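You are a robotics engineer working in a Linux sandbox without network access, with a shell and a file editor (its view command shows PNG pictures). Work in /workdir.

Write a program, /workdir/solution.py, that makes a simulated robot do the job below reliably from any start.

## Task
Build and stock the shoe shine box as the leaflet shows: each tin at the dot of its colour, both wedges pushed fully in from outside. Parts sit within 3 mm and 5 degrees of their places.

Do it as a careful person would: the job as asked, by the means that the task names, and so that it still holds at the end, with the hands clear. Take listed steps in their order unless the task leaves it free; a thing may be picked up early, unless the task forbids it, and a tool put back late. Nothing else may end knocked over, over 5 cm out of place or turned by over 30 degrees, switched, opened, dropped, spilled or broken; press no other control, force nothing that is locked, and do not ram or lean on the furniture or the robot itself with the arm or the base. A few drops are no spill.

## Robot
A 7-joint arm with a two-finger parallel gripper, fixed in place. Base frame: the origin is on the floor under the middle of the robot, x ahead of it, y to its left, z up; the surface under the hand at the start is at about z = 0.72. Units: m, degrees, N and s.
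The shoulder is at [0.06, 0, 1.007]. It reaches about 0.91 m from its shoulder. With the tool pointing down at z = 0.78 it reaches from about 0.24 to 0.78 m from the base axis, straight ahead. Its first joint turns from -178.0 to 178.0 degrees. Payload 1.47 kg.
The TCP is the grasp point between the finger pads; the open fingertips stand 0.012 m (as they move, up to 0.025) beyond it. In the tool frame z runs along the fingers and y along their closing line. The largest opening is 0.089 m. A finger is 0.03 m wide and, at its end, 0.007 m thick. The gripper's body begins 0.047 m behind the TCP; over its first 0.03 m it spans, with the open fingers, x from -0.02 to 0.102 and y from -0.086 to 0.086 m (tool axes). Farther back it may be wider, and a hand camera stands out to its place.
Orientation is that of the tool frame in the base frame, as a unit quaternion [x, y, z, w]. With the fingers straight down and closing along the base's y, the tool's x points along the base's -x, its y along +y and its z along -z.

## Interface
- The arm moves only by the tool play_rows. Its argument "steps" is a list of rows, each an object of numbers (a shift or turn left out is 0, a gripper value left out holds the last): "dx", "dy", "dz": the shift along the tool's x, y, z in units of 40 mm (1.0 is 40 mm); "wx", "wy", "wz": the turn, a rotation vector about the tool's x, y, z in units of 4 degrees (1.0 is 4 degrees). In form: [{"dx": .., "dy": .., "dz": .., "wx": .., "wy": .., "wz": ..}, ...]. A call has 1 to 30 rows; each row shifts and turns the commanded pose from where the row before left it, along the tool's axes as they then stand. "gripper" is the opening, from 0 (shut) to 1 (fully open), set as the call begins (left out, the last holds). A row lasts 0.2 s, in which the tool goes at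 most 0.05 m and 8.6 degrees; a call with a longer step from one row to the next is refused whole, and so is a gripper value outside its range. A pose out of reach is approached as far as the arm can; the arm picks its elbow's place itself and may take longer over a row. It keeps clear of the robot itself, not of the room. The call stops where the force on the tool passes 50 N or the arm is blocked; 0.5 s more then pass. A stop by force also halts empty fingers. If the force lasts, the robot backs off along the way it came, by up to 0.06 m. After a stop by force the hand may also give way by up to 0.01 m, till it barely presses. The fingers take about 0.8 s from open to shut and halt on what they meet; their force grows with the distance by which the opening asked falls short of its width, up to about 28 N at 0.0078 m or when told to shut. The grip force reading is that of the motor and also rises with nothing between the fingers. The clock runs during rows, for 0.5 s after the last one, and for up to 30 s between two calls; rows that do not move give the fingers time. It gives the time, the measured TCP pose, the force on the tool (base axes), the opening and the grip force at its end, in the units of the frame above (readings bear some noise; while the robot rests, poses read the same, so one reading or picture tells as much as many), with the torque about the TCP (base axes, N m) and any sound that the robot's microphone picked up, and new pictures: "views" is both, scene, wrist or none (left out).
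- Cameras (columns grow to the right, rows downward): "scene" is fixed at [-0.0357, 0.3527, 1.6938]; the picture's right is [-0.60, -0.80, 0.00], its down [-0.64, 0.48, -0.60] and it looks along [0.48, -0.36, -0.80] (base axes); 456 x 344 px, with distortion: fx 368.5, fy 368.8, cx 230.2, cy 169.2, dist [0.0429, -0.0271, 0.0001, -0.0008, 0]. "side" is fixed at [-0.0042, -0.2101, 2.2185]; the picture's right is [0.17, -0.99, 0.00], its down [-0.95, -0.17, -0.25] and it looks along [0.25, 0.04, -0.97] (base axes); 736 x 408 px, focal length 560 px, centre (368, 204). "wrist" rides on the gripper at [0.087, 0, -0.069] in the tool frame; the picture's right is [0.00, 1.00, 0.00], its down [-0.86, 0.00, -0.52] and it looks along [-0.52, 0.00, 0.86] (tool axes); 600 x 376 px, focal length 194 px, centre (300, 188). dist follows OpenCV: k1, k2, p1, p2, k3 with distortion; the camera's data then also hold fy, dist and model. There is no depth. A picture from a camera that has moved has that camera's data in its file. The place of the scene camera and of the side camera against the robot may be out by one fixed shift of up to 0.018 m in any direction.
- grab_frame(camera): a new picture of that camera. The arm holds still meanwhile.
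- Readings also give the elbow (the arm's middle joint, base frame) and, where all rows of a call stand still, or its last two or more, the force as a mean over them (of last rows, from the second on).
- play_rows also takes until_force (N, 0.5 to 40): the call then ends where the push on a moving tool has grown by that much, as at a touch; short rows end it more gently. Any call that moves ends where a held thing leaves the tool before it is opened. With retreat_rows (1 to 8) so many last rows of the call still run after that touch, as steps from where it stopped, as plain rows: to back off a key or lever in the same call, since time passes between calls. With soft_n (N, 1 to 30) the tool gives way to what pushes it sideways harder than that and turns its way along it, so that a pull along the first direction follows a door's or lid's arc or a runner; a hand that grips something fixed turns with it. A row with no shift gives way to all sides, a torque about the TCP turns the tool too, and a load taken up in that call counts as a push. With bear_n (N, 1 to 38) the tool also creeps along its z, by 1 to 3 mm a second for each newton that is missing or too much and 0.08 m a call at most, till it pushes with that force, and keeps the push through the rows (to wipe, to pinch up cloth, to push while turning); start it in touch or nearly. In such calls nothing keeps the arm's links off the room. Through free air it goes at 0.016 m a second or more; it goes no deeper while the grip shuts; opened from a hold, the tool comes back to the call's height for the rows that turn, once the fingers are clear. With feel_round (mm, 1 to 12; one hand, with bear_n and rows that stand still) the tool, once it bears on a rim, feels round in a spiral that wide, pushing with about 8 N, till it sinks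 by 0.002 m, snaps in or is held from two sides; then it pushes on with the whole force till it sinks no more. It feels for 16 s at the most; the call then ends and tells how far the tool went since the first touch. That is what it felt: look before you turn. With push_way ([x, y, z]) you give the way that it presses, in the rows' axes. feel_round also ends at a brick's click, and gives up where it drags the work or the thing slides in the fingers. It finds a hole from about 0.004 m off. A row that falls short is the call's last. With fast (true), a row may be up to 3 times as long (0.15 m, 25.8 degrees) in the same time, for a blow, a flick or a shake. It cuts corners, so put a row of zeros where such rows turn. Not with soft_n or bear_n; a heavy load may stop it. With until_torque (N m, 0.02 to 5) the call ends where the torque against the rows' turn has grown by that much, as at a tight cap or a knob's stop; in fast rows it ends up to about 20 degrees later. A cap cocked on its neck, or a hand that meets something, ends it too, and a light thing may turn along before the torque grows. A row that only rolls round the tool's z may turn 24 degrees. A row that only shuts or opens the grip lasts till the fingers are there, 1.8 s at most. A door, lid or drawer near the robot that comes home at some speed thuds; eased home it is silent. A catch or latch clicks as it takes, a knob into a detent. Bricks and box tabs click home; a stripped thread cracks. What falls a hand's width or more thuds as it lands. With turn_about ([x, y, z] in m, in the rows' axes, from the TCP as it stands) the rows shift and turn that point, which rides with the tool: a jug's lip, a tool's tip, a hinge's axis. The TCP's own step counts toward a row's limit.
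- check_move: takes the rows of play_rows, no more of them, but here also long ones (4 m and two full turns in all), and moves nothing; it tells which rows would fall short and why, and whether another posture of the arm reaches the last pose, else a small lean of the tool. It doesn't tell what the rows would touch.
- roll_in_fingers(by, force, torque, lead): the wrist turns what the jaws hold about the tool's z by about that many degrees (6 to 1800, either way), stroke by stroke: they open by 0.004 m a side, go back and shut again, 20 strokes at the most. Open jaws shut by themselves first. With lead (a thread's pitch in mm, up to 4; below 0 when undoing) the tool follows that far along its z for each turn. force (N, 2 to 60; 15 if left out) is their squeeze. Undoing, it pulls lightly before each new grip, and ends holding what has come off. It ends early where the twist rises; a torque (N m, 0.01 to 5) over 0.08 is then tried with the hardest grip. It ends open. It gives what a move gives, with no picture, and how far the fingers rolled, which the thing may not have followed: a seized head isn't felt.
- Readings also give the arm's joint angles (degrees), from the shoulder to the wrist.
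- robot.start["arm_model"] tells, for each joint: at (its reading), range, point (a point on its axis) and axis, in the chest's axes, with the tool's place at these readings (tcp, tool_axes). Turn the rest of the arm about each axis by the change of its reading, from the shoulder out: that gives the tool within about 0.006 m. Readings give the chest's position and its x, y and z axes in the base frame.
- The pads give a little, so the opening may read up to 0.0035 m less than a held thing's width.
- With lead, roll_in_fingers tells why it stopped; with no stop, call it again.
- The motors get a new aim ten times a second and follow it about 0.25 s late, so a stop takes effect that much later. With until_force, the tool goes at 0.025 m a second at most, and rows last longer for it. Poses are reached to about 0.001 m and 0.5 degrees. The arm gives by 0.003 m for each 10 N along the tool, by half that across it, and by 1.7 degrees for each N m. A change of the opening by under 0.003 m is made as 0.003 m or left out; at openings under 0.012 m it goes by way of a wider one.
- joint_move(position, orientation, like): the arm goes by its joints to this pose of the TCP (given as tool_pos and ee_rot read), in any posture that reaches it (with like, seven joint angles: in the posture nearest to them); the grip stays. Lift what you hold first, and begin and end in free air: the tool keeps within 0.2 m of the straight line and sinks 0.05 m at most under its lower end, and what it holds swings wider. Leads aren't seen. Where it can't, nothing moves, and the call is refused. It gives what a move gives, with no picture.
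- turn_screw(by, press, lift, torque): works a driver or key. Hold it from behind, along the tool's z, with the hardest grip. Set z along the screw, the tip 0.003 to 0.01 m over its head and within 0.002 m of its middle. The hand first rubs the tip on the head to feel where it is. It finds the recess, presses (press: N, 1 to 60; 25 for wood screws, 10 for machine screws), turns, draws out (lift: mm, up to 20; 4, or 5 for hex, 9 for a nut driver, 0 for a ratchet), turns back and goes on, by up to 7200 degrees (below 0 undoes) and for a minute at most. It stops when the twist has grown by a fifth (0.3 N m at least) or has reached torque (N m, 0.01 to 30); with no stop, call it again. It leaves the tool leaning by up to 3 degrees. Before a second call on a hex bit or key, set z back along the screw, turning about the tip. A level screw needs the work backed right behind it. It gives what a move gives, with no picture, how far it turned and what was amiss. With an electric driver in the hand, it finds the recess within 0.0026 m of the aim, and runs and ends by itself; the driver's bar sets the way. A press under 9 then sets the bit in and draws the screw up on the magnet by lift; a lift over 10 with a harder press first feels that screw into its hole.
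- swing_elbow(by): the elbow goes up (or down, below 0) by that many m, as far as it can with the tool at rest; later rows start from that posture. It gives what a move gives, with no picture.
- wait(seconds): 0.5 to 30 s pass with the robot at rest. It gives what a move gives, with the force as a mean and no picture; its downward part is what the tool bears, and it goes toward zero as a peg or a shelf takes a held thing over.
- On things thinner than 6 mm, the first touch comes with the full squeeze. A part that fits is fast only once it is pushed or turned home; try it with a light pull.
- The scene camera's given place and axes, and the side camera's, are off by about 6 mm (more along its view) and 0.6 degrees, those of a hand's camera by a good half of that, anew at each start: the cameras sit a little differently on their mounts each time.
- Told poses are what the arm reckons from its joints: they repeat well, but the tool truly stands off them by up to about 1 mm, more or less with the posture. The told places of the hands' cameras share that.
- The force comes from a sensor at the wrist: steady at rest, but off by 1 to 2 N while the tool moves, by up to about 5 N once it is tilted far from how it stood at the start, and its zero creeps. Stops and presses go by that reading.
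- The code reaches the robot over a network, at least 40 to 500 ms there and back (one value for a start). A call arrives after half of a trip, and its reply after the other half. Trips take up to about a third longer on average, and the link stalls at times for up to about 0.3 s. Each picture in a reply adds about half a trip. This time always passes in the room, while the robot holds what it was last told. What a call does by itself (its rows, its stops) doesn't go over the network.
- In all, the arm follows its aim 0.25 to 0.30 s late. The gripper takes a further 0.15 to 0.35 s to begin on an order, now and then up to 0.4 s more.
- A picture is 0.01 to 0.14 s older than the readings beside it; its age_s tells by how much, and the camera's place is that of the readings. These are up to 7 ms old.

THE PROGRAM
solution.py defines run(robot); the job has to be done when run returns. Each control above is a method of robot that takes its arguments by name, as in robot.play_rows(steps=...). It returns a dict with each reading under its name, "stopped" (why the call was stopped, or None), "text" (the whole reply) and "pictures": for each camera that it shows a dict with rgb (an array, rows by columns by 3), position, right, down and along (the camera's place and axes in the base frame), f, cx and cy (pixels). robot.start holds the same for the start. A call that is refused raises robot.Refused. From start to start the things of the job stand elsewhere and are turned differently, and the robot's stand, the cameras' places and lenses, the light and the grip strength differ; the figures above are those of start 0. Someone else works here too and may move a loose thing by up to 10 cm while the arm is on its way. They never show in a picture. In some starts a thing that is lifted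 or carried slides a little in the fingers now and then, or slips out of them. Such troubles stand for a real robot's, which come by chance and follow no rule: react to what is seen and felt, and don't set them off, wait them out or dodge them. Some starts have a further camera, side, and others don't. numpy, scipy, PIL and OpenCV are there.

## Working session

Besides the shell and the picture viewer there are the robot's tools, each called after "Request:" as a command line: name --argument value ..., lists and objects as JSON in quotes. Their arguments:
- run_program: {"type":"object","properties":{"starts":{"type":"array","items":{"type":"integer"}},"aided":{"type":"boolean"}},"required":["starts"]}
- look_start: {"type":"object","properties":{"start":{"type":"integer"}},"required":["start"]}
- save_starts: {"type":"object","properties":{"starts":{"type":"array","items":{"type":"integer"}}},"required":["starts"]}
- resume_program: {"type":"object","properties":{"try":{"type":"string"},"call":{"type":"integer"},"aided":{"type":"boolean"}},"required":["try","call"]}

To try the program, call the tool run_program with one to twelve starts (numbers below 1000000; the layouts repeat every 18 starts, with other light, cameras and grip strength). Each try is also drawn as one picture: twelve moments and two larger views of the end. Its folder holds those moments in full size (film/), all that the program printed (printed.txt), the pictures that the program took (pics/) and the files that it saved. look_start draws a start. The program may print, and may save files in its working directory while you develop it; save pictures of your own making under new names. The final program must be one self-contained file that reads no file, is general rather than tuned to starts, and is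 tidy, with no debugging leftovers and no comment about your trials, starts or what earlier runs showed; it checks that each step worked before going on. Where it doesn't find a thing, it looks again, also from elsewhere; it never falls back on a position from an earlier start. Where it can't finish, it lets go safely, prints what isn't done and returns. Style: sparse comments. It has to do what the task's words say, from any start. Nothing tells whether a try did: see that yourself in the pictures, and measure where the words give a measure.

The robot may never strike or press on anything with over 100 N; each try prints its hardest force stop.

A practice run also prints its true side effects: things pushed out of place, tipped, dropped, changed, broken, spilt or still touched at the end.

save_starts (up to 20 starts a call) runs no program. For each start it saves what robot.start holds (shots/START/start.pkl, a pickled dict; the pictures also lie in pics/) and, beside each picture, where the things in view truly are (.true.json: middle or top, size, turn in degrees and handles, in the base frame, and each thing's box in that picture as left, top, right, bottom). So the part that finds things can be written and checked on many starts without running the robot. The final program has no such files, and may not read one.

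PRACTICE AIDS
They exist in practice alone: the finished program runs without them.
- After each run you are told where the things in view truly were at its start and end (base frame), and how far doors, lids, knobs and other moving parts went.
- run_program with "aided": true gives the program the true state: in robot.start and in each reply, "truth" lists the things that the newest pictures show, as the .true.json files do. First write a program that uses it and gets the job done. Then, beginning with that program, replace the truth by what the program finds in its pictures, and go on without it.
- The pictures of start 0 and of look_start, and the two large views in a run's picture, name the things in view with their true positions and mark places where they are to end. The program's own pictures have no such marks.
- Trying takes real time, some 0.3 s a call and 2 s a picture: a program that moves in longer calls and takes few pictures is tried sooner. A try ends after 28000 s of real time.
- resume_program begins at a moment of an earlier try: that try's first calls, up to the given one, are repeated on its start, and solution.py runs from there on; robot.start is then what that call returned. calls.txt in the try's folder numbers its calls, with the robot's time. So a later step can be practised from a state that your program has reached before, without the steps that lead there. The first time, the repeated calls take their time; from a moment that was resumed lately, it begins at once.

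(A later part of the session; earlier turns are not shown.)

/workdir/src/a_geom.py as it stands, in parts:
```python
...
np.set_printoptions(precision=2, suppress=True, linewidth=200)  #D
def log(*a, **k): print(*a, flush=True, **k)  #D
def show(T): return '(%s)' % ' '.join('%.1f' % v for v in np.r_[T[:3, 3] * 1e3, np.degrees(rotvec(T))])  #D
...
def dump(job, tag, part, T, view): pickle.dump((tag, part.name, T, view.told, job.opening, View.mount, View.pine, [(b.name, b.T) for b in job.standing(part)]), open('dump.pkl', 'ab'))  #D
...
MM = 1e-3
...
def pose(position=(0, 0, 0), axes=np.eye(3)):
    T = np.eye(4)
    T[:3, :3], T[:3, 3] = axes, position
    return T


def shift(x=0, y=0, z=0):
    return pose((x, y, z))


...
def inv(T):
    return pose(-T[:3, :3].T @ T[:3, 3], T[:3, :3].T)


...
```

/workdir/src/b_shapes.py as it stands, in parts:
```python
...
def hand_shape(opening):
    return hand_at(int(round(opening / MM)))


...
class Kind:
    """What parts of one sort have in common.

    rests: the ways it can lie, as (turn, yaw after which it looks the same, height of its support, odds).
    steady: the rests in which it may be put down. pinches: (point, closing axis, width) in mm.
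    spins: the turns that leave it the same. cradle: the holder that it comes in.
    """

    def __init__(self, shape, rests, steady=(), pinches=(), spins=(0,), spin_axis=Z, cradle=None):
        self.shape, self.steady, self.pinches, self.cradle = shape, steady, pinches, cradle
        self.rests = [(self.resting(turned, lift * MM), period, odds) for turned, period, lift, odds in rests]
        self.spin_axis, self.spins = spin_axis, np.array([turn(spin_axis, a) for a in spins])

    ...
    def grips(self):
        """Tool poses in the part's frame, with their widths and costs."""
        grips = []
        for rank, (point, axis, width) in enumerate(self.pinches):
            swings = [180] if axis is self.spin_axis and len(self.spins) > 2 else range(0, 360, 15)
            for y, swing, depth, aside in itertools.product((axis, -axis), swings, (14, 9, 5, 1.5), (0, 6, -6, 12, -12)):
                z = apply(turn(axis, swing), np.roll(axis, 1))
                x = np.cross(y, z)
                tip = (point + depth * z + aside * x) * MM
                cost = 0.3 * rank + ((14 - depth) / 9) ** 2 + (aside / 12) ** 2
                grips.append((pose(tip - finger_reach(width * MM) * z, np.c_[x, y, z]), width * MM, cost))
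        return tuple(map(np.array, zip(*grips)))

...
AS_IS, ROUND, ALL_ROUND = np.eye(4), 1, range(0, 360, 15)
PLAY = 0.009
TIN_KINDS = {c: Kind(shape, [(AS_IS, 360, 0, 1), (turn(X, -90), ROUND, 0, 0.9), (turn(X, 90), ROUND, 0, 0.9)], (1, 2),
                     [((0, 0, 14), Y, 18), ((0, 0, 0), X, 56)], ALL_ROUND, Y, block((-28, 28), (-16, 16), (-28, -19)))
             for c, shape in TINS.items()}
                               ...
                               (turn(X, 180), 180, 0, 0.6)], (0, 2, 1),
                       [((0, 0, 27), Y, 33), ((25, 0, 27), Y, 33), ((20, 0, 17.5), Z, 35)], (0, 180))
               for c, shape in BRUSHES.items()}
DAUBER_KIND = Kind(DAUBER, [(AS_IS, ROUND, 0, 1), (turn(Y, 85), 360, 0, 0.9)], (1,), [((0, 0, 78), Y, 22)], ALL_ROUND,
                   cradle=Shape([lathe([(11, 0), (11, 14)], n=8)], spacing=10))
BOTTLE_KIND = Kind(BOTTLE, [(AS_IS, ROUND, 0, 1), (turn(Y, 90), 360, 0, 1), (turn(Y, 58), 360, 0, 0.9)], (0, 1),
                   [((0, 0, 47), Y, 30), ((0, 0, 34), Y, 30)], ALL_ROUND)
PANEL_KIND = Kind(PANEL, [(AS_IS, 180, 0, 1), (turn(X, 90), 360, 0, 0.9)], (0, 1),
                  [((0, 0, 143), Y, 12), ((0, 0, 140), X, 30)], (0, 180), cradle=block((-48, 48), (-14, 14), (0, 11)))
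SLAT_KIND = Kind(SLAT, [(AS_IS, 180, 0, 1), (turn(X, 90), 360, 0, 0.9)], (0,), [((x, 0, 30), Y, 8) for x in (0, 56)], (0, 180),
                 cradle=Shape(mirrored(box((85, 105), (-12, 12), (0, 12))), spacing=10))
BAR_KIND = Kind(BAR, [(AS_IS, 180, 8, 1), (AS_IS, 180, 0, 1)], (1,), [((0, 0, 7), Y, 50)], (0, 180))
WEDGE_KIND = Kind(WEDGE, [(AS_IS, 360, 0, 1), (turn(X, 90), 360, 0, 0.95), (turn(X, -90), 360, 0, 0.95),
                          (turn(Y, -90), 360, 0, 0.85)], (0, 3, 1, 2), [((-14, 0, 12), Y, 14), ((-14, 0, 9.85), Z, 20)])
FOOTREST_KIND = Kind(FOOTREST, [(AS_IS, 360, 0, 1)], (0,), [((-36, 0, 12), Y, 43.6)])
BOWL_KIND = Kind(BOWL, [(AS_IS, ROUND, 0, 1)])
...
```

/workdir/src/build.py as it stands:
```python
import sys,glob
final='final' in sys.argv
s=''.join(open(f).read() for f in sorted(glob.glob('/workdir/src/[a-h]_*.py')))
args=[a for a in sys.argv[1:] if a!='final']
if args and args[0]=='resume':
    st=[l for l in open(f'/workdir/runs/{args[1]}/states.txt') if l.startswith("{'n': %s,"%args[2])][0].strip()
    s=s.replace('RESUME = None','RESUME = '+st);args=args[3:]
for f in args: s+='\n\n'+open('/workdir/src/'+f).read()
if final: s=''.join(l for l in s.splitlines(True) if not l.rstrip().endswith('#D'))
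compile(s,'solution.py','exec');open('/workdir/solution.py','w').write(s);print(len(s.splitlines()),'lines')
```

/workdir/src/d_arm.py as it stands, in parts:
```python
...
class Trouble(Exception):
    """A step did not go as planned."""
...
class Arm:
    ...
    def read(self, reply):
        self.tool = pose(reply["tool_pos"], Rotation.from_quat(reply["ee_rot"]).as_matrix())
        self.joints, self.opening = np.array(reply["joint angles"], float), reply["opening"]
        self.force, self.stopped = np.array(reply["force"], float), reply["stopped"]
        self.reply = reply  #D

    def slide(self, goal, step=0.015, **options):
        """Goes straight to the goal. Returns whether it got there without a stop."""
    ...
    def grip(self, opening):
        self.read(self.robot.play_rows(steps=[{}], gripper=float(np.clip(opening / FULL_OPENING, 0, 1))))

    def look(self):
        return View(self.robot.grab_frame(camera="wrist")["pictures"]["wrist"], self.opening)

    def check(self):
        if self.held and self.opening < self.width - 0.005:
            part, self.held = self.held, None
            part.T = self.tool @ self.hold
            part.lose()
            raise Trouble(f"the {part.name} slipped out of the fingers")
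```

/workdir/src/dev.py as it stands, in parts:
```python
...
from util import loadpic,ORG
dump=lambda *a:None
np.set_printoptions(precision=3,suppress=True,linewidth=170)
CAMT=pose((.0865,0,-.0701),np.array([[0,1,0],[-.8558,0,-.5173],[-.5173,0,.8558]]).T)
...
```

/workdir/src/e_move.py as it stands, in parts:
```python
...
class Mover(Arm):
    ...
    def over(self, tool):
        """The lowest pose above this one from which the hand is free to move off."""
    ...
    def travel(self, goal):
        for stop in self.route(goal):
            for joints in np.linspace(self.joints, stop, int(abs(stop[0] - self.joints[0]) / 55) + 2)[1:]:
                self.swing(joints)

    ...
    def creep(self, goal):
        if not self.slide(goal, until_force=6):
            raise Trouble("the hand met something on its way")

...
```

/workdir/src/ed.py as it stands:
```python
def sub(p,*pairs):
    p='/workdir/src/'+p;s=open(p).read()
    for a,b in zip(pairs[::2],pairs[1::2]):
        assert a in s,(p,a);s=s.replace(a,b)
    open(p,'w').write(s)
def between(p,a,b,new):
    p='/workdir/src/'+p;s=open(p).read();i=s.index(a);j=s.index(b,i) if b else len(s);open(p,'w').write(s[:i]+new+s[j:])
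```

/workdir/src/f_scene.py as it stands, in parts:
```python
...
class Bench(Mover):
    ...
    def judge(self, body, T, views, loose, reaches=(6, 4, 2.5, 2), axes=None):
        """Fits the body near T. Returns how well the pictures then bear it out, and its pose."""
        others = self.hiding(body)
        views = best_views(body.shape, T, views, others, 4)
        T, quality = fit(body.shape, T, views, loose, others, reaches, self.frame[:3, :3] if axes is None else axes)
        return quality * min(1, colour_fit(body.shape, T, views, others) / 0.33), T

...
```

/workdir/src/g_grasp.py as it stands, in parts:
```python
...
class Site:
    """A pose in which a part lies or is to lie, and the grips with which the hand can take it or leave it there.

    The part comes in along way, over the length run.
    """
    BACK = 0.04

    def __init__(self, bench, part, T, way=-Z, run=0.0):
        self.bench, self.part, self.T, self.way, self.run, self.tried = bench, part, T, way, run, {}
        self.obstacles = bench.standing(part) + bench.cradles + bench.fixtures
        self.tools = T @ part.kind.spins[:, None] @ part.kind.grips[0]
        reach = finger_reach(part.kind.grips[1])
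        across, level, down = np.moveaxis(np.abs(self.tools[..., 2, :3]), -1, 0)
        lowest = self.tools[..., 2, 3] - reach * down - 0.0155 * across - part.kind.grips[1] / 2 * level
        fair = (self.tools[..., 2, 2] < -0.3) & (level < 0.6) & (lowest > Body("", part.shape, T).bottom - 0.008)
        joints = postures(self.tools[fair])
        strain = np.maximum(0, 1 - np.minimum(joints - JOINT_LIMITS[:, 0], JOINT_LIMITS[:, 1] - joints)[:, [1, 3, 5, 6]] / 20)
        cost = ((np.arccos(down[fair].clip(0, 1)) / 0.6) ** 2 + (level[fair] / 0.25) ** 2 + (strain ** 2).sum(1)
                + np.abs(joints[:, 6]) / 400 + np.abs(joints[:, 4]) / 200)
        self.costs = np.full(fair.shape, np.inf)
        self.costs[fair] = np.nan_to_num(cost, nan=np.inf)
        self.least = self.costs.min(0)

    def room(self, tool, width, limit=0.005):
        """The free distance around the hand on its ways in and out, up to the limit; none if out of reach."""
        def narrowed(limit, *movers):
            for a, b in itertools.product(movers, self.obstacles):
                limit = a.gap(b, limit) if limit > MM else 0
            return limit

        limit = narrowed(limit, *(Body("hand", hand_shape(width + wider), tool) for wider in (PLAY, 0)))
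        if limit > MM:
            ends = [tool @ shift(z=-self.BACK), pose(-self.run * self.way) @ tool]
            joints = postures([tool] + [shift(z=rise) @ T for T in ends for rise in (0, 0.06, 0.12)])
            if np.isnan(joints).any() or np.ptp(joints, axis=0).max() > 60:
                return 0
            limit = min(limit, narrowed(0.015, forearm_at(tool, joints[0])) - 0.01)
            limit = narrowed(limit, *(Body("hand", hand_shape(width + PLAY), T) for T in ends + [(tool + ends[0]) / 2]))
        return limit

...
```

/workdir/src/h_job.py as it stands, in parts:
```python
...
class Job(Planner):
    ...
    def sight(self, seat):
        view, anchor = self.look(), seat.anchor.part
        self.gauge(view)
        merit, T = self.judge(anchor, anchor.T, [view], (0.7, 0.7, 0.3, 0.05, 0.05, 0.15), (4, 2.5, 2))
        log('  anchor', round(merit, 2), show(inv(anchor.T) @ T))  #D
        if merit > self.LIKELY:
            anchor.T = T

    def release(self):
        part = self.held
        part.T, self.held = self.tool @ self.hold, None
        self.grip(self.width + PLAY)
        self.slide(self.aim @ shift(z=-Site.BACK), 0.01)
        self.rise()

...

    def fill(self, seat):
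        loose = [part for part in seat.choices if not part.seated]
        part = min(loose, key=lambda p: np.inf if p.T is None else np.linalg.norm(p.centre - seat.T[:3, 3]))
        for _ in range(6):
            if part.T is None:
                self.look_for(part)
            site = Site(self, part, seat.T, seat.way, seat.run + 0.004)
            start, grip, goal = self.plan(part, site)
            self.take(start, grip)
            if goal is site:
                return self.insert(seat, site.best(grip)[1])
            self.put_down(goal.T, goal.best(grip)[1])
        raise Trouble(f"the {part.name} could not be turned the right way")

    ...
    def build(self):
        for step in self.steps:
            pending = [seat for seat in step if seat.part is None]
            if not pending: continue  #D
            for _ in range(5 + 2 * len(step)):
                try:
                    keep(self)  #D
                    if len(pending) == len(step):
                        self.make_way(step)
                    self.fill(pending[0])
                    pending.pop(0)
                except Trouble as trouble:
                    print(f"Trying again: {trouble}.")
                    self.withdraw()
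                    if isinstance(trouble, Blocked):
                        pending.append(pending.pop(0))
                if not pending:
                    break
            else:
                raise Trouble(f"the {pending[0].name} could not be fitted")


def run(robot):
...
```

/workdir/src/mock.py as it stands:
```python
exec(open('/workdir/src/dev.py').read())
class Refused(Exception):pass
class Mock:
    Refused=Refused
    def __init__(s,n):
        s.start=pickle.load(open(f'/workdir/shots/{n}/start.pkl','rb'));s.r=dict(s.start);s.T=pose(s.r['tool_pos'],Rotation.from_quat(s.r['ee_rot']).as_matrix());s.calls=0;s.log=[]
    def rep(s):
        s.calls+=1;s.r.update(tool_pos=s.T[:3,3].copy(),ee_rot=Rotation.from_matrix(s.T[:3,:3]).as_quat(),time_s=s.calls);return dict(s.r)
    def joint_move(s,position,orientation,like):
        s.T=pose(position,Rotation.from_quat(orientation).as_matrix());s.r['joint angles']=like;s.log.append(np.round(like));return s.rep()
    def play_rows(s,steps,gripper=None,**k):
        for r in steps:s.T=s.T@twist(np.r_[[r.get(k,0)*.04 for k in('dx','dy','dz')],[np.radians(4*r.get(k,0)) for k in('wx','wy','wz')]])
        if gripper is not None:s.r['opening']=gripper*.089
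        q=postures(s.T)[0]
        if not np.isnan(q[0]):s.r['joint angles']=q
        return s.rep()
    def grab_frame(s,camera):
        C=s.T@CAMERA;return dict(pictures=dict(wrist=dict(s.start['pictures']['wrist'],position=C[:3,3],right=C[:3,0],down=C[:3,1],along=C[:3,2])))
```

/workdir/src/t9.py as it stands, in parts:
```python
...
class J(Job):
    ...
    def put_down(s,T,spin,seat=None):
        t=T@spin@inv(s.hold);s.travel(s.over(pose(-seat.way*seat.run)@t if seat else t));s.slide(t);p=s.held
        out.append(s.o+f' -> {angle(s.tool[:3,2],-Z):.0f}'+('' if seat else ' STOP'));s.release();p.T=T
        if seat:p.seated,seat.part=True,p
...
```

View /workdir/runs/012_start0/film.png

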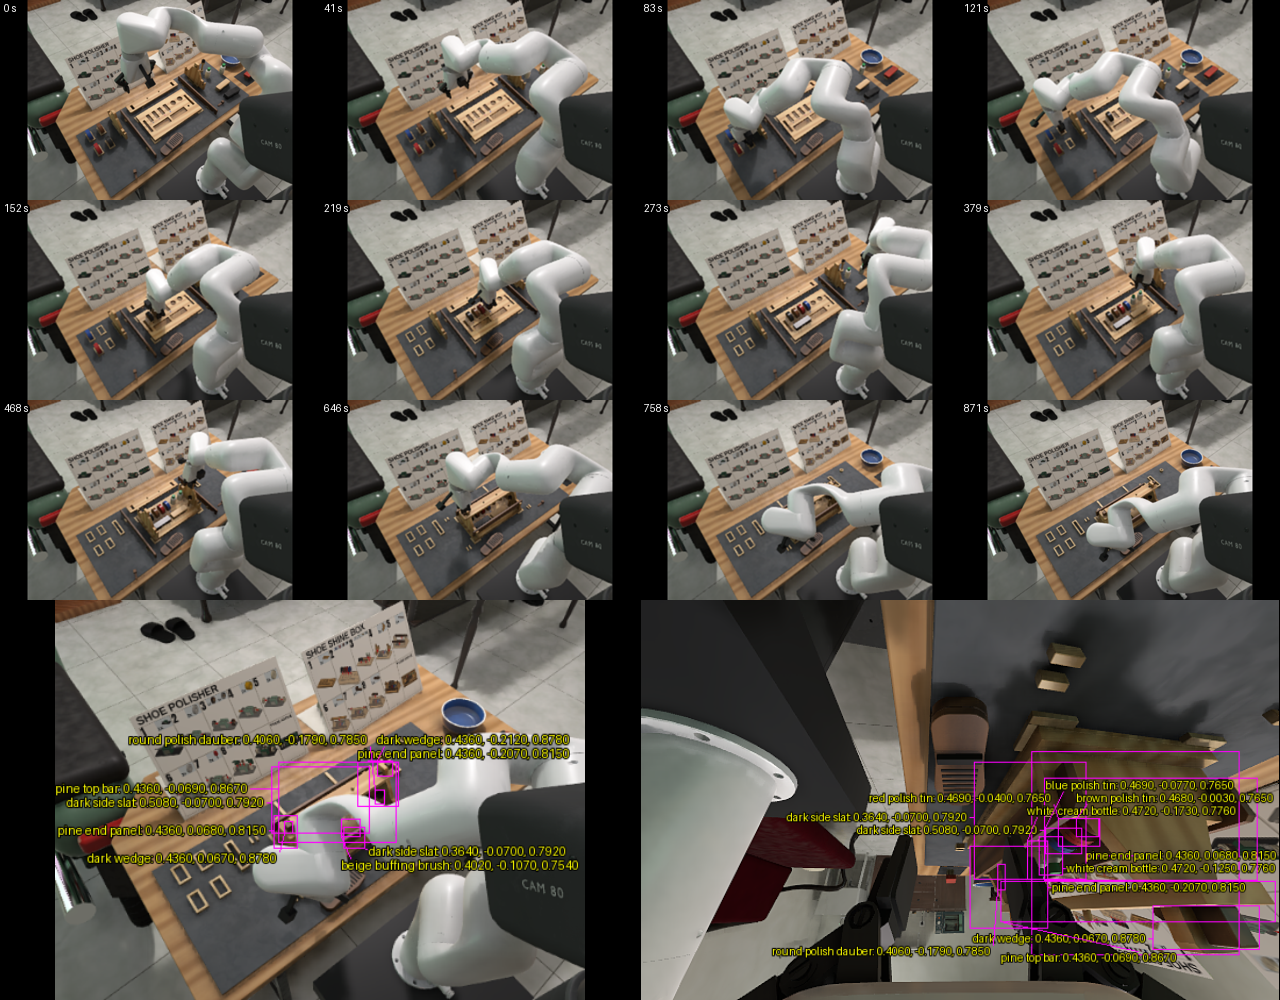

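```bash
cd /workdir; cat > src/x_wedge.py <<'E'
_insert = Job.insert
def insert(self, seat, spin):
    if seat.name != 'wedge': return _insert(self, seat, spin)
    def tool(out): return pose(-out * seat.way) @ seat.T @ spin @ inv(self.hold)
    def error(): return show(inv(seat.T) @ self.tool @ self.hold @ inv(spin))
    self.travel(self.over(tool(seat.run + 0.008)))
    self.sight(seat)
    self.slide(shift(z=self.aim[2, 3] - tool(seat.run + 0.008)[2, 3]) @ tool(seat.run + 0.008))
    self.creep(tool(seat.run + 0.008))
    self.sight(seat)
    self.read(self.robot.wait(seconds=1)); f0 = self.force
    for out in (20, 12, 8, 6, 4, 2, 0, -2, -4, -6, -8, -10, -12, -14):
        self.slide(tool(out * MM), 0.002)
        self.read(self.robot.wait(seconds=0.6))
        v = self.look(); a = seat.anchor.part
        m, T = self.judge(a, a.T, [v], (2, 6, 0.5, 2, 0.2, 1), (8, 6, 4, 2.5, 2))
        m2, T2 = self.judge(self.held, v.hand.T @ self.hold, [v], (3, 0.3, 0.5, 0.2, 2, 0.2), axes=v.hand.T[:3, :3])
        m3, T3 = self.judge(self.plate, self.plate.T, [v], (2, 2, .3, .05, .05, .3))
        log(out, error(), self.force - f0, round(m, 2), show(inv(a.T) @ T), round(m2, 2), show(inv(v.hand.T @ self.hold) @ T2), round(m3, 2), show(inv(self.plate.T) @ T3), self.reply['text'][-80:] if 'click' in self.reply['text'] else '')
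        if np.linalg.norm(self.force - f0) > 14: break
    part = self.held
    self.release(); self.look()
    part.T, part.seated, seat.part = seat.T, True, part
Job.insert = insert
FOOTREST_KIND.pinches = [((-36, 0, 12), Y, 49.5)]
E
python src/build.py resume 012_start0 432 x_wedge.py
```

```text
1442 lines
```

Request:
resume_program --try "012_start0" --call 432

```text
start 0: the program ran to its end; ended at 748 s after 88 calls; force stops 0; side effects: none; picture: runs/013_start0/film.png
truly, at the start (base frame, m): pine end panel middle [0.525, 0.19, 0.807], turned -90.0 degrees; dark side slat middle [0.44, 0.13, 0.748], turned 0.0 degrees; dark wedge middle [0.274, 0.248, 0.739], turned -21.0 degrees; black buffing brush middle [0.325, -0.435, 0.746], turned -94.0 degrees; white cream bottle middle [0.508, -0.424, 0.768], turned 59.0 degrees; pine end panel middle [0.525, -0.33, 0.807], turned -90.0 degrees; dark side slat middle [0.44, -0.27, 0.748], turned 0.0 degrees; dark wedge middle [0.315, -0.338, 0.739], turned -90.0 degrees; beige buffing brush middle [0.395, -0.435, 0.746], turned -86.0 degrees; white cream bottle middle [0.479, -0.517, 0.768], turned 143.0 degrees; black polish tin middle [0.475, 0.265, 0.757], turned 179.0 degrees; brown polish tin middle [0.565, 0.265, 0.757], turned 179.0 degrees; red polish tin middle [0.475, 0.325, 0.757], turned 179.0 degrees; blue polish tin middle [0.565, 0.325, 0.757], turned 179.0 degrees; round polish dauber middle [0.565, -0.43, 0.777], turned -90.0 degrees; pine top bar middle [0.582, -0.07, 0.748], turned -90.0 degrees
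truly, at the end (base frame, m): pine end panel middle [0.436, 0.068, 0.815], turned -90.0 degrees; dark side slat middle [0.364, -0.07, 0.792], turned 90.0 degrees; dark wedge middle [0.436, 0.069, 0.878], turned 90.0 degrees; black buffing brush middle [0.402, 0.003, 0.754], turned 90.0 degrees; white cream bottle middle [0.472, -0.125, 0.776], turned 104.0 degrees; pine end panel middle [0.435, -0.208, 0.815], turned -90.0 degrees; dark side slat middle [0.508, -0.07, 0.792], turned -90.0 degrees; dark wedge middle [0.435, -0.208, 0.878], turned -90.0 degrees; beige buffing brush middle [0.402, -0.107, 0.754], turned -90.0 degrees; white cream bottle middle [0.472, -0.173, 0.776], turned 127.0 degrees; black polish tin middle [0.468, 0.034, 0.765], turned -179.0 degrees; brown polish tin middle [0.468, -0.003, 0.765], turned -179.0 degrees; red polish tin middle [0.469, -0.04, 0.765], turned -179.0 degrees; blue polish tin middle [0.469, -0.077, 0.765], turned 1.0 degrees; round polish dauber middle [0.406, -0.179, 0.785], turned -75.0 degrees; pine top bar middle [0.436, -0.07, 0.867], turned -90.0 degrees
7 -0.1 0.5 0.0 0.1) 0.53 (0.9 -0.0 0.1 0.0 0.3 -0.0) 0.64 (0.6 -0.1 -0.0 0.0 -0.0 0.1) 
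8 (-8.4 0.3 -0.3 -0.1 0.2 -0.0) [-0.3  0.1 -1.6] 0.7 (0.1 0.4 0.0 0.4 0.0 0.1) 0.58 (0.8 -0.0 0.0 -0.0 0.2 0.0) 0.77 (0.6 0.2 -0.0 0.0 0.0 -0.0) 
6 (-6.3 -0.1 -0.3 -0.1 0.2 -0.0) [-0.3  0.1 -1.3] 0.67 (-0.2 0.1 -0.0 0.3 -0.0 -0.1) 0.43 (-0.7 -0.0 0.0 0.0 0.3 -0.0) 0.73 (0.7 0.1 -0.0 0.0 -0.0 0.0) 
4 (-4.5 0.4 -0.1 -0.1 0.2 -0.0) [-0.2  0.2 -1.3] 0.66 (-0.2 0.3 -0.0 0.2 0.0 0.2) 0.49 (0.8 -0.0 0.0 -0.0 0.1 0.0) 0.71 (0.4 0.1 -0.0 0.0 0.0 0.0) 
2 (-2.2 -0.1 -0.3 -0.1 0.2 -0.0) [-0.2  0.  -1.7] 0.72 (-0.1 0.3 -0.1 0.1 0.0 -0.0) 0.37 (0.8 -0.0 0.0 -0.0 -0.0 0.0) 0.79 (0.4 -0.1 -0.0 0.0 -0.0 0.0) 
0 (-0.7 0.0 -0.5 -0.1 0.2 -0.0) [-0.2  0.  -1.5] 0.71 (0.2 0.4 -0.1 0.4 0.0 0.0) 0.38 (0.8 0.0 0.0 -0.0 0.0 0.0) 0.72 (0.6 0.1 -0.0 0.0 0.0 0.0) 
-2 (1.6 -0.1 -0.3 -0.1 0.2 -0.0) [ 0.  -0.1 -1.4] 0.7 (-0.0 0.8 -0.0 1.1 -0.0 -0.0) 0.12 (0.8 -0.0 0.0 -0.0 0.1 0.0) 0.72 (0.6 -0.1 -0.0 0.0 0.0 -0.0) 
-4 (3.4 0.1 0.0 -0.1 0.2 -0.0) [ 0.  -0.3 -1.2] 0.7 (-0.1 -0.1 -0.0 1.2 0.0 -0.0) 0.19 (0.8 -0.0 0.0 -0.0 0.1 0.0) 0.72 (0.4 0.4 -0.0 0.0 -0.0 0.0) 
-6 (5.6 -0.3 0.1 0.1 0.2 -0.0) [-0.5 -0.3 -1. ] 0.72 (-0.3 0.3 0.1 2.4 0.0 0.0) 0.21 (0.7 0.0 0.0 -0.0 0.2 0.0) 0.79 (0.7 0.2 -0.0 0.0 0.0 0.0) 
-8 (8.1 -0.4 0.1 -0.1 0.0 -0.0) [ 0.1 -0.7  1.1] 0.73 (-0.2 0.8 0.2 3.5 0.0 0.0) 0.18 (0.8 -0.0 0.0 -0.0 0.1 0.0) 0.84 (0.8 0.1 -0.0 0.0 0.0 -0.1) 
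-10 (9.5 -0.2 -0.0 -0.1 0.2 -0.2) [ 0.3 -1.9  1. ] 0.69 (-0.1 -0.2 0.1 3.3 0.0 -0.1) 0.13 (0.8 -0.0 0.0 -0.0 0.1 0.0) 0.79 (0.6 -0.0 -0.0 0.0 0.0 -0.0) 
-12 (10.3 -0.1 0.3 -0.1 0.2 -0.2) [ 0.5 -3.1  0.8] 0.67 (-0.1 0.1 0.2 4.2 0.0 0.1) 0.1 (0.8 0.0 0.0 -0.0 0.1 0.0) 0.81 (0.7 0.1 -0.0 0.0 0.0 -0.0) 
-14 (11.4 0.2 0.1 -0.2 0.3 -0.2) [ 0.9 -4.6  0.7] 0.68 (-0.0 0.4 0.1 4.3 0.0 0.0) 0.21 (0.8 -0.0 0.0 -0.0 0.0 0.0) 0.81 (0.4 -0.1 -0.0 0.0 -0.0 0.0) 
state 496 714.0
plan footrest [0, 1] 6.59 effort 0 2
take footrest grip (-34.5 0.0 33.3 0.0 150.0 0.0) tilt 30 t 714.0
  confirm 0.78 (1.0 -0.4 0.1 0.4 0.0 -0.1)
  confirm 0.62 (0.2 0.5 0.1 0.1 -0.1 0.0)
  gauge 0.51 (-0.1 0.0 -0.1 0.0 0.0 0.0) 0.42 (-0.4 -0.0 -1.2 -0.0 -2.5 -0.0) 3.2 
  anchor 0.6 (-0.0 -0.5 0.1 -0.0 -0.0 -0.0)
  gauge 0.49 (-0.1 0.0 -0.1 0.0 0.0 -0.0) 0.42 (-0.4 0.0 -1.1 0.0 -2.5 -0.0) 2.9 
  anchor 0.75 (0.0 0.0 0.1 -0.0 -0.0 -0.0)
  insert (-0.9 -0.3 14.5 0.0 -0.0 -0.1) (-0.1 -0.3 1.1 -0.0 -0.2 -0.0)  (-0.1 -0.1 1.1 -0.0 -0.2 -0.0)  
  seated 0.61 (0.2 0.3 -0.8 -0.1 0.4 -0.1)
time 747.9 cpu 5
```

```bash
cd /workdir; head -12 runs/013_start0/printed.txt | cut -c1-220; ls runs/013_start0/pics | tr '\n' ' '; cat src/mont.py
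```

```text
state 432 645.7
plan wedge [0, 1] 4.68 effort 0 2
take wedge grip (-26.0 0.0 32.0 0.0 180.0 0.0) tilt 2 t 645.7
  confirm 0.84 (0.2 0.2 -0.0 -0.0 -0.3 -0.3)
  confirm 0.82 (0.9 0.3 -0.0 -0.2 -0.1 0.1)
  gauge 0.65 (-0.0 0.1 -0.0 0.0 -0.0 -0.0) 0.77 (-1.6 0.0 0.7 0.0 -0.0 -0.0) 0.6 
  anchor 0.74 (-0.4 -0.4 0.1 0.0 0.0 0.0)
  gauge 0.72 (-0.0 0.0 -0.0 0.0 -0.0 -0.0) 0.82 (-1.7 -0.0 0.9 0.0 0.0 0.0) 0.4 
  anchor 0.62 (-0.2 0.0 0.0 0.0 -0.0 -0.0)
20 (-20.4 0.4 -0.4 -0.1 0.2 -0.0) [-0.3  0.3 -1.4] 0.62 (-0.1 0.5 -0.0 0.3 0.0 0.0) 0.44 (0.8 -0.0 0.0 -0.0 0.1 0.0) 0.65 (0.2 -0.3 -0.0 0.0 -0.0 0.0) 
12 (-12.3 0.0 -0.2 -0.1 0.0 -0.0) [ 0.2  0.  -0.1] 0.69 (-0.0 0.7 -0.1 0.5 0.0 0.1) 0.53 (0.9 -0.0 0.1 0.0 0.3 -0.0) 0.64 (0.6 -0.1 -0.0 0.0 -0.0 0.1) 
8 (-8.4 0.3 -0.3 -0.1 0.2 -0.0) [-0.3  0.1 -1.6] 0.7 (0.1 0.4 0.0 0.4 0.0 0.1) 0.58 (0.8 -0.0 0.0 -0.0 0.2 0.0) 0.77 (0.6 0.2 -0.0 0.0 0.0 -0.0) 
479_wrist.json 479_wrist.png 484_wrist.json 484_wrist.png 486_wrist.json 486_wrist.png 493_wrist.json 493_wrist.png 496_wrist.json 496_wrist.png 500_wrist.json 500_wrist.png 504_wrist.json 504_wrist.png 507_wrist.json 507_wrist.png 510_wrist.json 510_wrist.png 513_wrist.json 513_wrist.png 516_wrist.json 516_wrist.png 519_wrist.json 519_wrist.png 522_wrist.json 522_wrist.png 525_wrist.json 525_wrist.png 528_wrist.json 528_wrist.png 531_wrist.json 531_wrist.png 534_wrist.json 534_wrist.png 537_wrist.json 537_wrist.png 540_wrist.json 540_wrist.png 544_wrist.json 544_wrist.png 550_wrist.json 550_wrist.png 552_wrist.json 552_wrist.png 559_wrist.json 559_wrist.png 562_wrist.json 562_wrist.png 569_wrist.json 569_wrist.png import sys,cv2,numpy as np
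def mont(files,out,cols=2,s=1.0,rot=False):
    ims=[]
    for f in files:
        i=cv2.imread(f)
        if rot:i=i[::-1,::-1]
        i=cv2.resize(i,None,fx=s,fy=s,interpolation=cv2.INTER_CUBIC if s>1 else cv2.INTER_AREA)
        cv2.putText(i,f.split('/')[-1][:9],(3,14),0,.5,(0,255,255),1)
        ims.append(i)
    h=max(i.shape[0] for i in ims);w=max(i.shape[1] for i in ims)
    ims=[np.pad(i,((0,h-i.shape[0]),(0,w-i.shape[1]),(0,0))) for i in ims]
    while len(ims)%cols:ims.append(ims[0]*0)
    cv2.imwrite(out,np.vstack([np.hstack(ims[i:i+cols]) for i in range(0,len(ims),cols)]))
if __name__=='__main__':
    mont(sys.argv[5:],sys.argv[1],int(sys.argv[2]),float(sys.argv[3]),int(sys.argv[4]))
```

View /workdir/runs/013_start0/film.png

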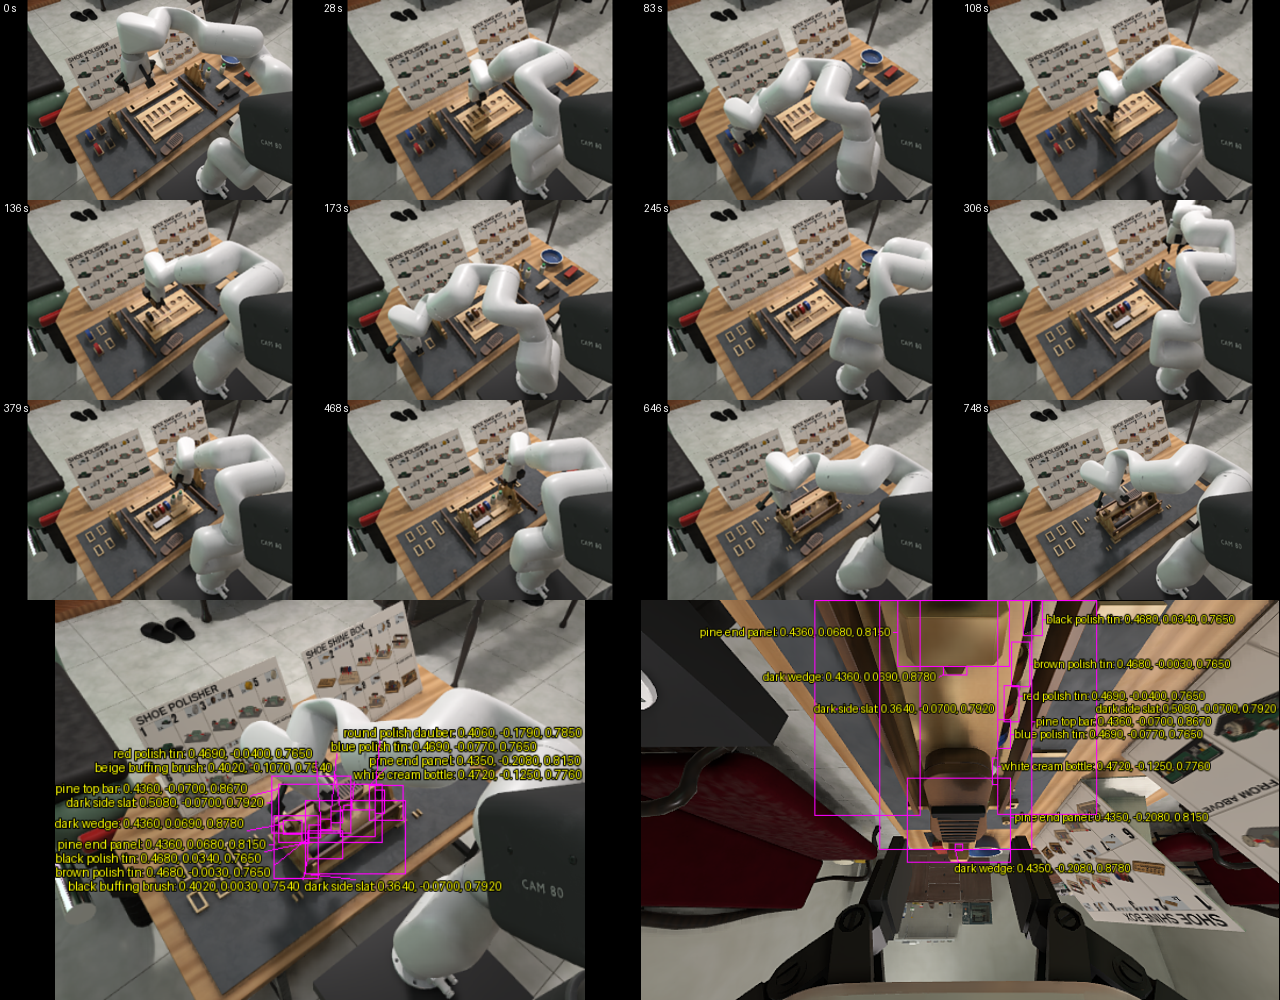

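```bash
cd /workdir; export OMP_NUM_THREADS=1 OPENBLAS_NUM_THREADS=1
python - <<'E'
exec(open('/workdir/src/ed.py').read())
sub('b_shapes.py',"pinches: (point, closing axis, width) in mm.","pinches: (point, closing axis, width, cost), in mm.",
"for rank, (point, axis, width) in enumerate(self.pinches):","for point, axis, width, extra in self.pinches:","cost = 0.3 * rank + ((","cost = extra + ((",
"[((0, 0, 14), Y, 18), ((0, 0, 0), X, 56)]","[((0, 0, 14), Y, 18, 0), ((0, 0, 0), X, 56, 3)]",
"[((0, 0, 27), Y, 33), ((25, 0, 27), Y, 33), ((20, 0, 17.5), Z, 35)]","[((0, 0, 27), Y, 33, 0), ((25, 0, 27), Y, 33, 0.3), ((20, 0, 17.5), Z, 35, 0.6)]",
"[((0, 0, 78), Y, 22)]","[((0, 0, 78), Y, 22, 0)]",
"[((0, 0, 47), Y, 30), ((0, 0, 34), Y, 30)]","[((0, 0, 47), Y, 30, 0), ((0, 0, 34), Y, 30, 0.3)]",
"[((0, 0, 143), Y, 12), ((0, 0, 140), X, 30)]","[((0, 0, 143), Y, 12, 0), ((0, 0, 140), X, 30, 2)]",
"[((x, 0, 30), Y, 8) for x in (0, 56)]","[((x, 0, 30), Y, 8, x / 200) for x in (0, 56)]",
"[((0, 0, 7), Y, 50)]","[((0, 0, 7), Y, 50, 0)]",
"[((-14, 0, 12), Y, 14), ((-14, 0, 9.85), Z, 20)]","[((-14, 0, 12), Y, 14, 0), ((-14, 0, 9.85), Z, 20, 0.3)]",
"[((-36, 0, 12), Y, 43.6)]","[((-36, 0, 12), Y, 49, 0)]",
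"PLAY = 0.009\n","PLAY, LET_GO = 0.009, 0.005\n")
sub('g_grasp.py',"    The part comes in along way, over the length run.\n","    The part comes in along way, over the length run. The fingers open by play.\n",
"way=-Z, run=0.0):","way=-Z, run=0.0, play=PLAY):","self.way, self.run, self.tried = bench, part, T, way, run, {}","self.way, self.run, self.play, self.tried = bench, part, T, way, run, play, {}",
"for wider in (PLAY, 0)))","for wider in (self.play, 0)))","hand_shape(width + PLAY), T) for T in ends","hand_shape(width + self.play), T) for T in ends")
between('h_job.py',"    def insert(self, seat, spin):","    def fill(self, seat):",'''    def press(self, seat, tool, radius):
        """Lowers the held part into its seat; if it stands on the rim, feels round for the way in."""
        def home():
            return (tool(0) - self.tool)[:3, 3] @ seat.way < 0.005

        def error(): return show(inv(tool(0) @ self.hold) @ self.tool @ self.hold)  #D
        self.slide(tool(seat.run + 0.004))
        log('  insert', error(), end=' ')  #D
        for force, step in ((4, 0.004), (12, 0.002)):
            self.slide(tool(-0.005), step, until_force=force)
            log(error(), '' if self.stopped else 'free', end=' ')  #D
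        log('')  #D
        if not home():
            self.feel(seat.way, radius)
            log('  feel', error(), self.force, self.stopped, self.reply['time_s'])  #D
        return home()

    def drive(self, seat, tool):
        """Pushes a wedge in up to its head. That makes the panel sway, so the hand then eases back with it."""
        self.slide(tool(seat.run + 0.004))
        return self.slide(tool(-0.0025), 0.002, until_force=3) and self.slide(tool(-0.0005), 0.0005)

    def insert(self, seat, spin):
        def tool(out):
            return pose(-out * seat.way) @ seat.T @ spin @ inv(self.hold)

        part, out = self.held, seat.run + 0.008
        self.travel(self.over(tool(out)))
        self.sight(seat)
        self.slide(shift(z=self.aim[2, 3] - tool(out)[2, 3]) @ tool(out))
        self.creep(tool(out))
        for radius in (2, 3, 5):
            self.sight(seat)
            if self.drive(seat, tool) if part.kind is WEDGE_KIND else self.press(seat, tool, radius):
                break
            self.slide(pose((tool(out) - self.tool)[:3, 3] @ seat.way * seat.way) @ self.tool, 0.005)
        else:
            raise Trouble(f"the {seat.name} does not go in")
        self.release(LET_GO)
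        view = self.look()
        merit, T = self.judge(part, seat.T, [view], (2, 2, 2, 2, 2, 2))
        log('  seated', round(merit, 2), show(inv(seat.T) @ T))  #D
        dump(self, 'seated', part, seat.T, view)  #D
        part.T, part.seated, seat.part = seat.T, True, part

''')
sub('h_job.py',"    def release(self):","    def release(self, play):","        self.grip(self.width + PLAY)\n        self.slide(self.aim @","        self.grip(self.width + play)\n        self.slide(self.aim @",
"        self.release()\n        merit, part.T","        self.release(PLAY)\n        merit, part.T","seat.way, seat.run + 0.004)","seat.way, seat.run + 0.004, LET_GO)")
sub('d_arm.py',"    def look(self):",'''    def feel(self, way, radius):
        push = (way @ self.tool[:3, :3]).tolist()
        self.read(self.robot.play_rows(steps=[{}] * 3, bear_n=10, feel_round=radius, push_way=push))
        self.aim = self.tool
        self.check()

    def look(self):''')
sub('t9.py',"s.release();","s.release(PLAY);")
E
python src/build.py; python src/t9.py 0 13 -v | grep -v '^plan\|^aside' | cut -c1-1200; python src/mont.py v/m.png 2 1.0 1 runs/013_start0/pics/{544,559,562,569}_wrist.png
```

```text
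1430 lines
0 16 s 234 calls: black tin tilt 0 c0.4 g0.0 -> 0; brown tin tilt 2 c0.5 g0.0 -> 0; red tin tilt 1 c0.4 g0.0 -> 0; blue tin tilt 0 c0.1 g0.0 -> 0; black brush tilt 2 c0.1 g0.3 -> 0; beige brush tilt 1 c0.1 g0.3 -> 0; bottle tilt 1 c0.0 g0.0 -> 0; bottle tilt 1 c0.0 g0.0 -> 0; dauber tilt 1 c0.0 g0.0 -> 0; end panel tilt 0 c0.1 g0.0 -> 0; end panel tilt 0 c0.1 g0.0 -> 0; top bar tilt 0 c0.2 g1.0 -> 0 STOP; slat tilt 0 c0.2 g0.6 -> 0; slat tilt 1 c0.5 g1.6 -> 0; top bar tilt 0 c0.1 g1.9 -> 0; wedge tilt 0 c1.1 g1.3 -> 0; wedge tilt 1 c0.1 g2.0 -> 0; footrest tilt 30 c1.4 g2.2 -> 30
13 13 s 233 calls: black tin tilt 1 c0.4 g0.0 -> 0; brown tin tilt 0 c0.4 g0.0 -> 0; red tin tilt 0 c0.1 g0.0 -> 0; blue tin tilt 1 c0.4 g0.0 -> 0; black brush tilt 0 c0.2 g0.3 -> 0; beige brush tilt 1 c0.1 g0.3 -> 0; bottle tilt 0 c0.1 g0.0 -> 0; bottle tilt 0 c0.0 g0.0 -> 0; dauber tilt 0 c0.0 g0.0 -> 0; end panel tilt 0 c0.1 g0.0 -> 0; end panel tilt 0 c0.1 g0.0 -> 0; top bar tilt 0 c0.2 g1.0 -> 0 STOP; slat tilt 1 c0.3 g0.6 -> 0; slat tilt 0 c0.4 g1.6 -> 0; top bar tilt 0 c0.1 g1.9 -> 0; wedge tilt 1 c2.1 g1.3 -> 0; wedge tilt 0 c0.8 g1.3 -> 0; footrest tilt 1 c0.1 g1.0 -> 0
```

View /workdir/v/m.png

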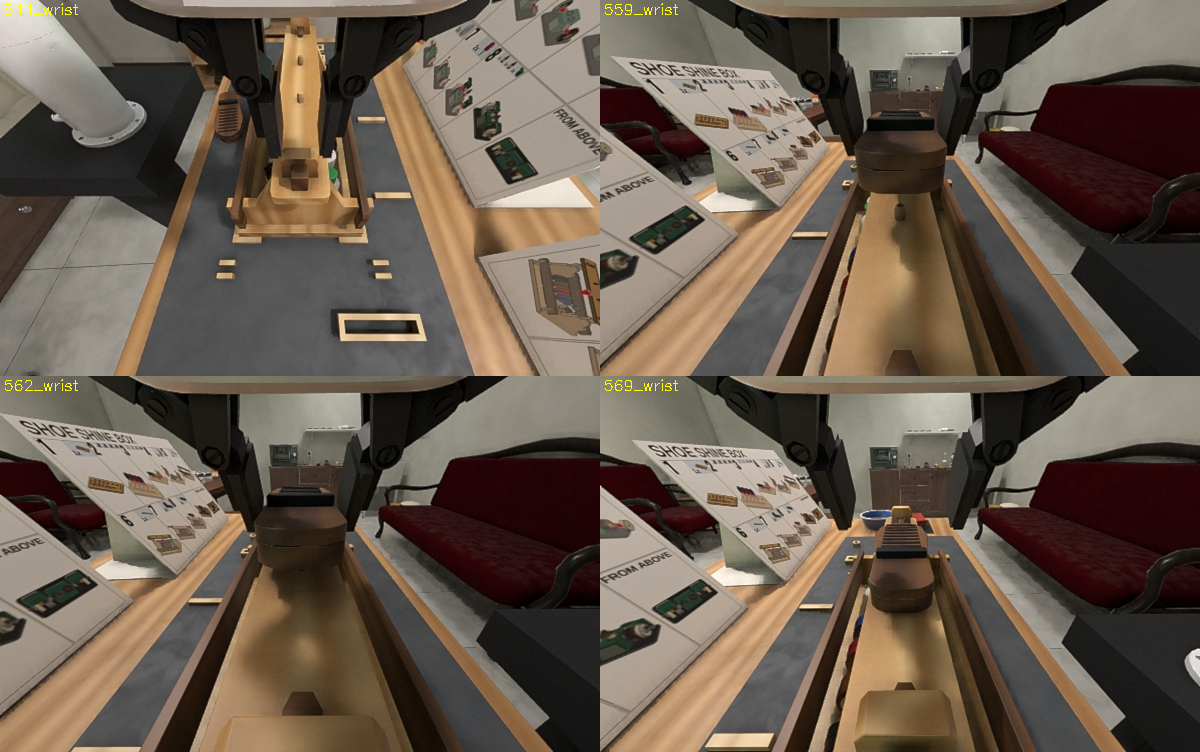

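```bash
cd /workdir; python - <<'E'
exec(open('/workdir/src/ed.py').read())
sub('a_geom.py',"def log(*a, **k): print(*a, flush=True, **k)  #D","def log(*a, **k): print(*a, flush=True, file=open('log.txt', 'a'), **k)  #D")
sub('h_job.py','                    print(f"Trying again: {trouble}.")\n','                    print(f"Trying again: {trouble}.")\n                    log("TROUBLE", trouble, self.reply["time_s"], self.robot.n, self.stopped, self.force)  #D\n')
sub('dev.py',"dump=lambda *a:None","dump=lambda *a:None\nlog=print")
sub('mock.py',"s.calls=0;","s.calls=0;s.n=0;")
E
python src/build.py
```

```text
1431 lines
```

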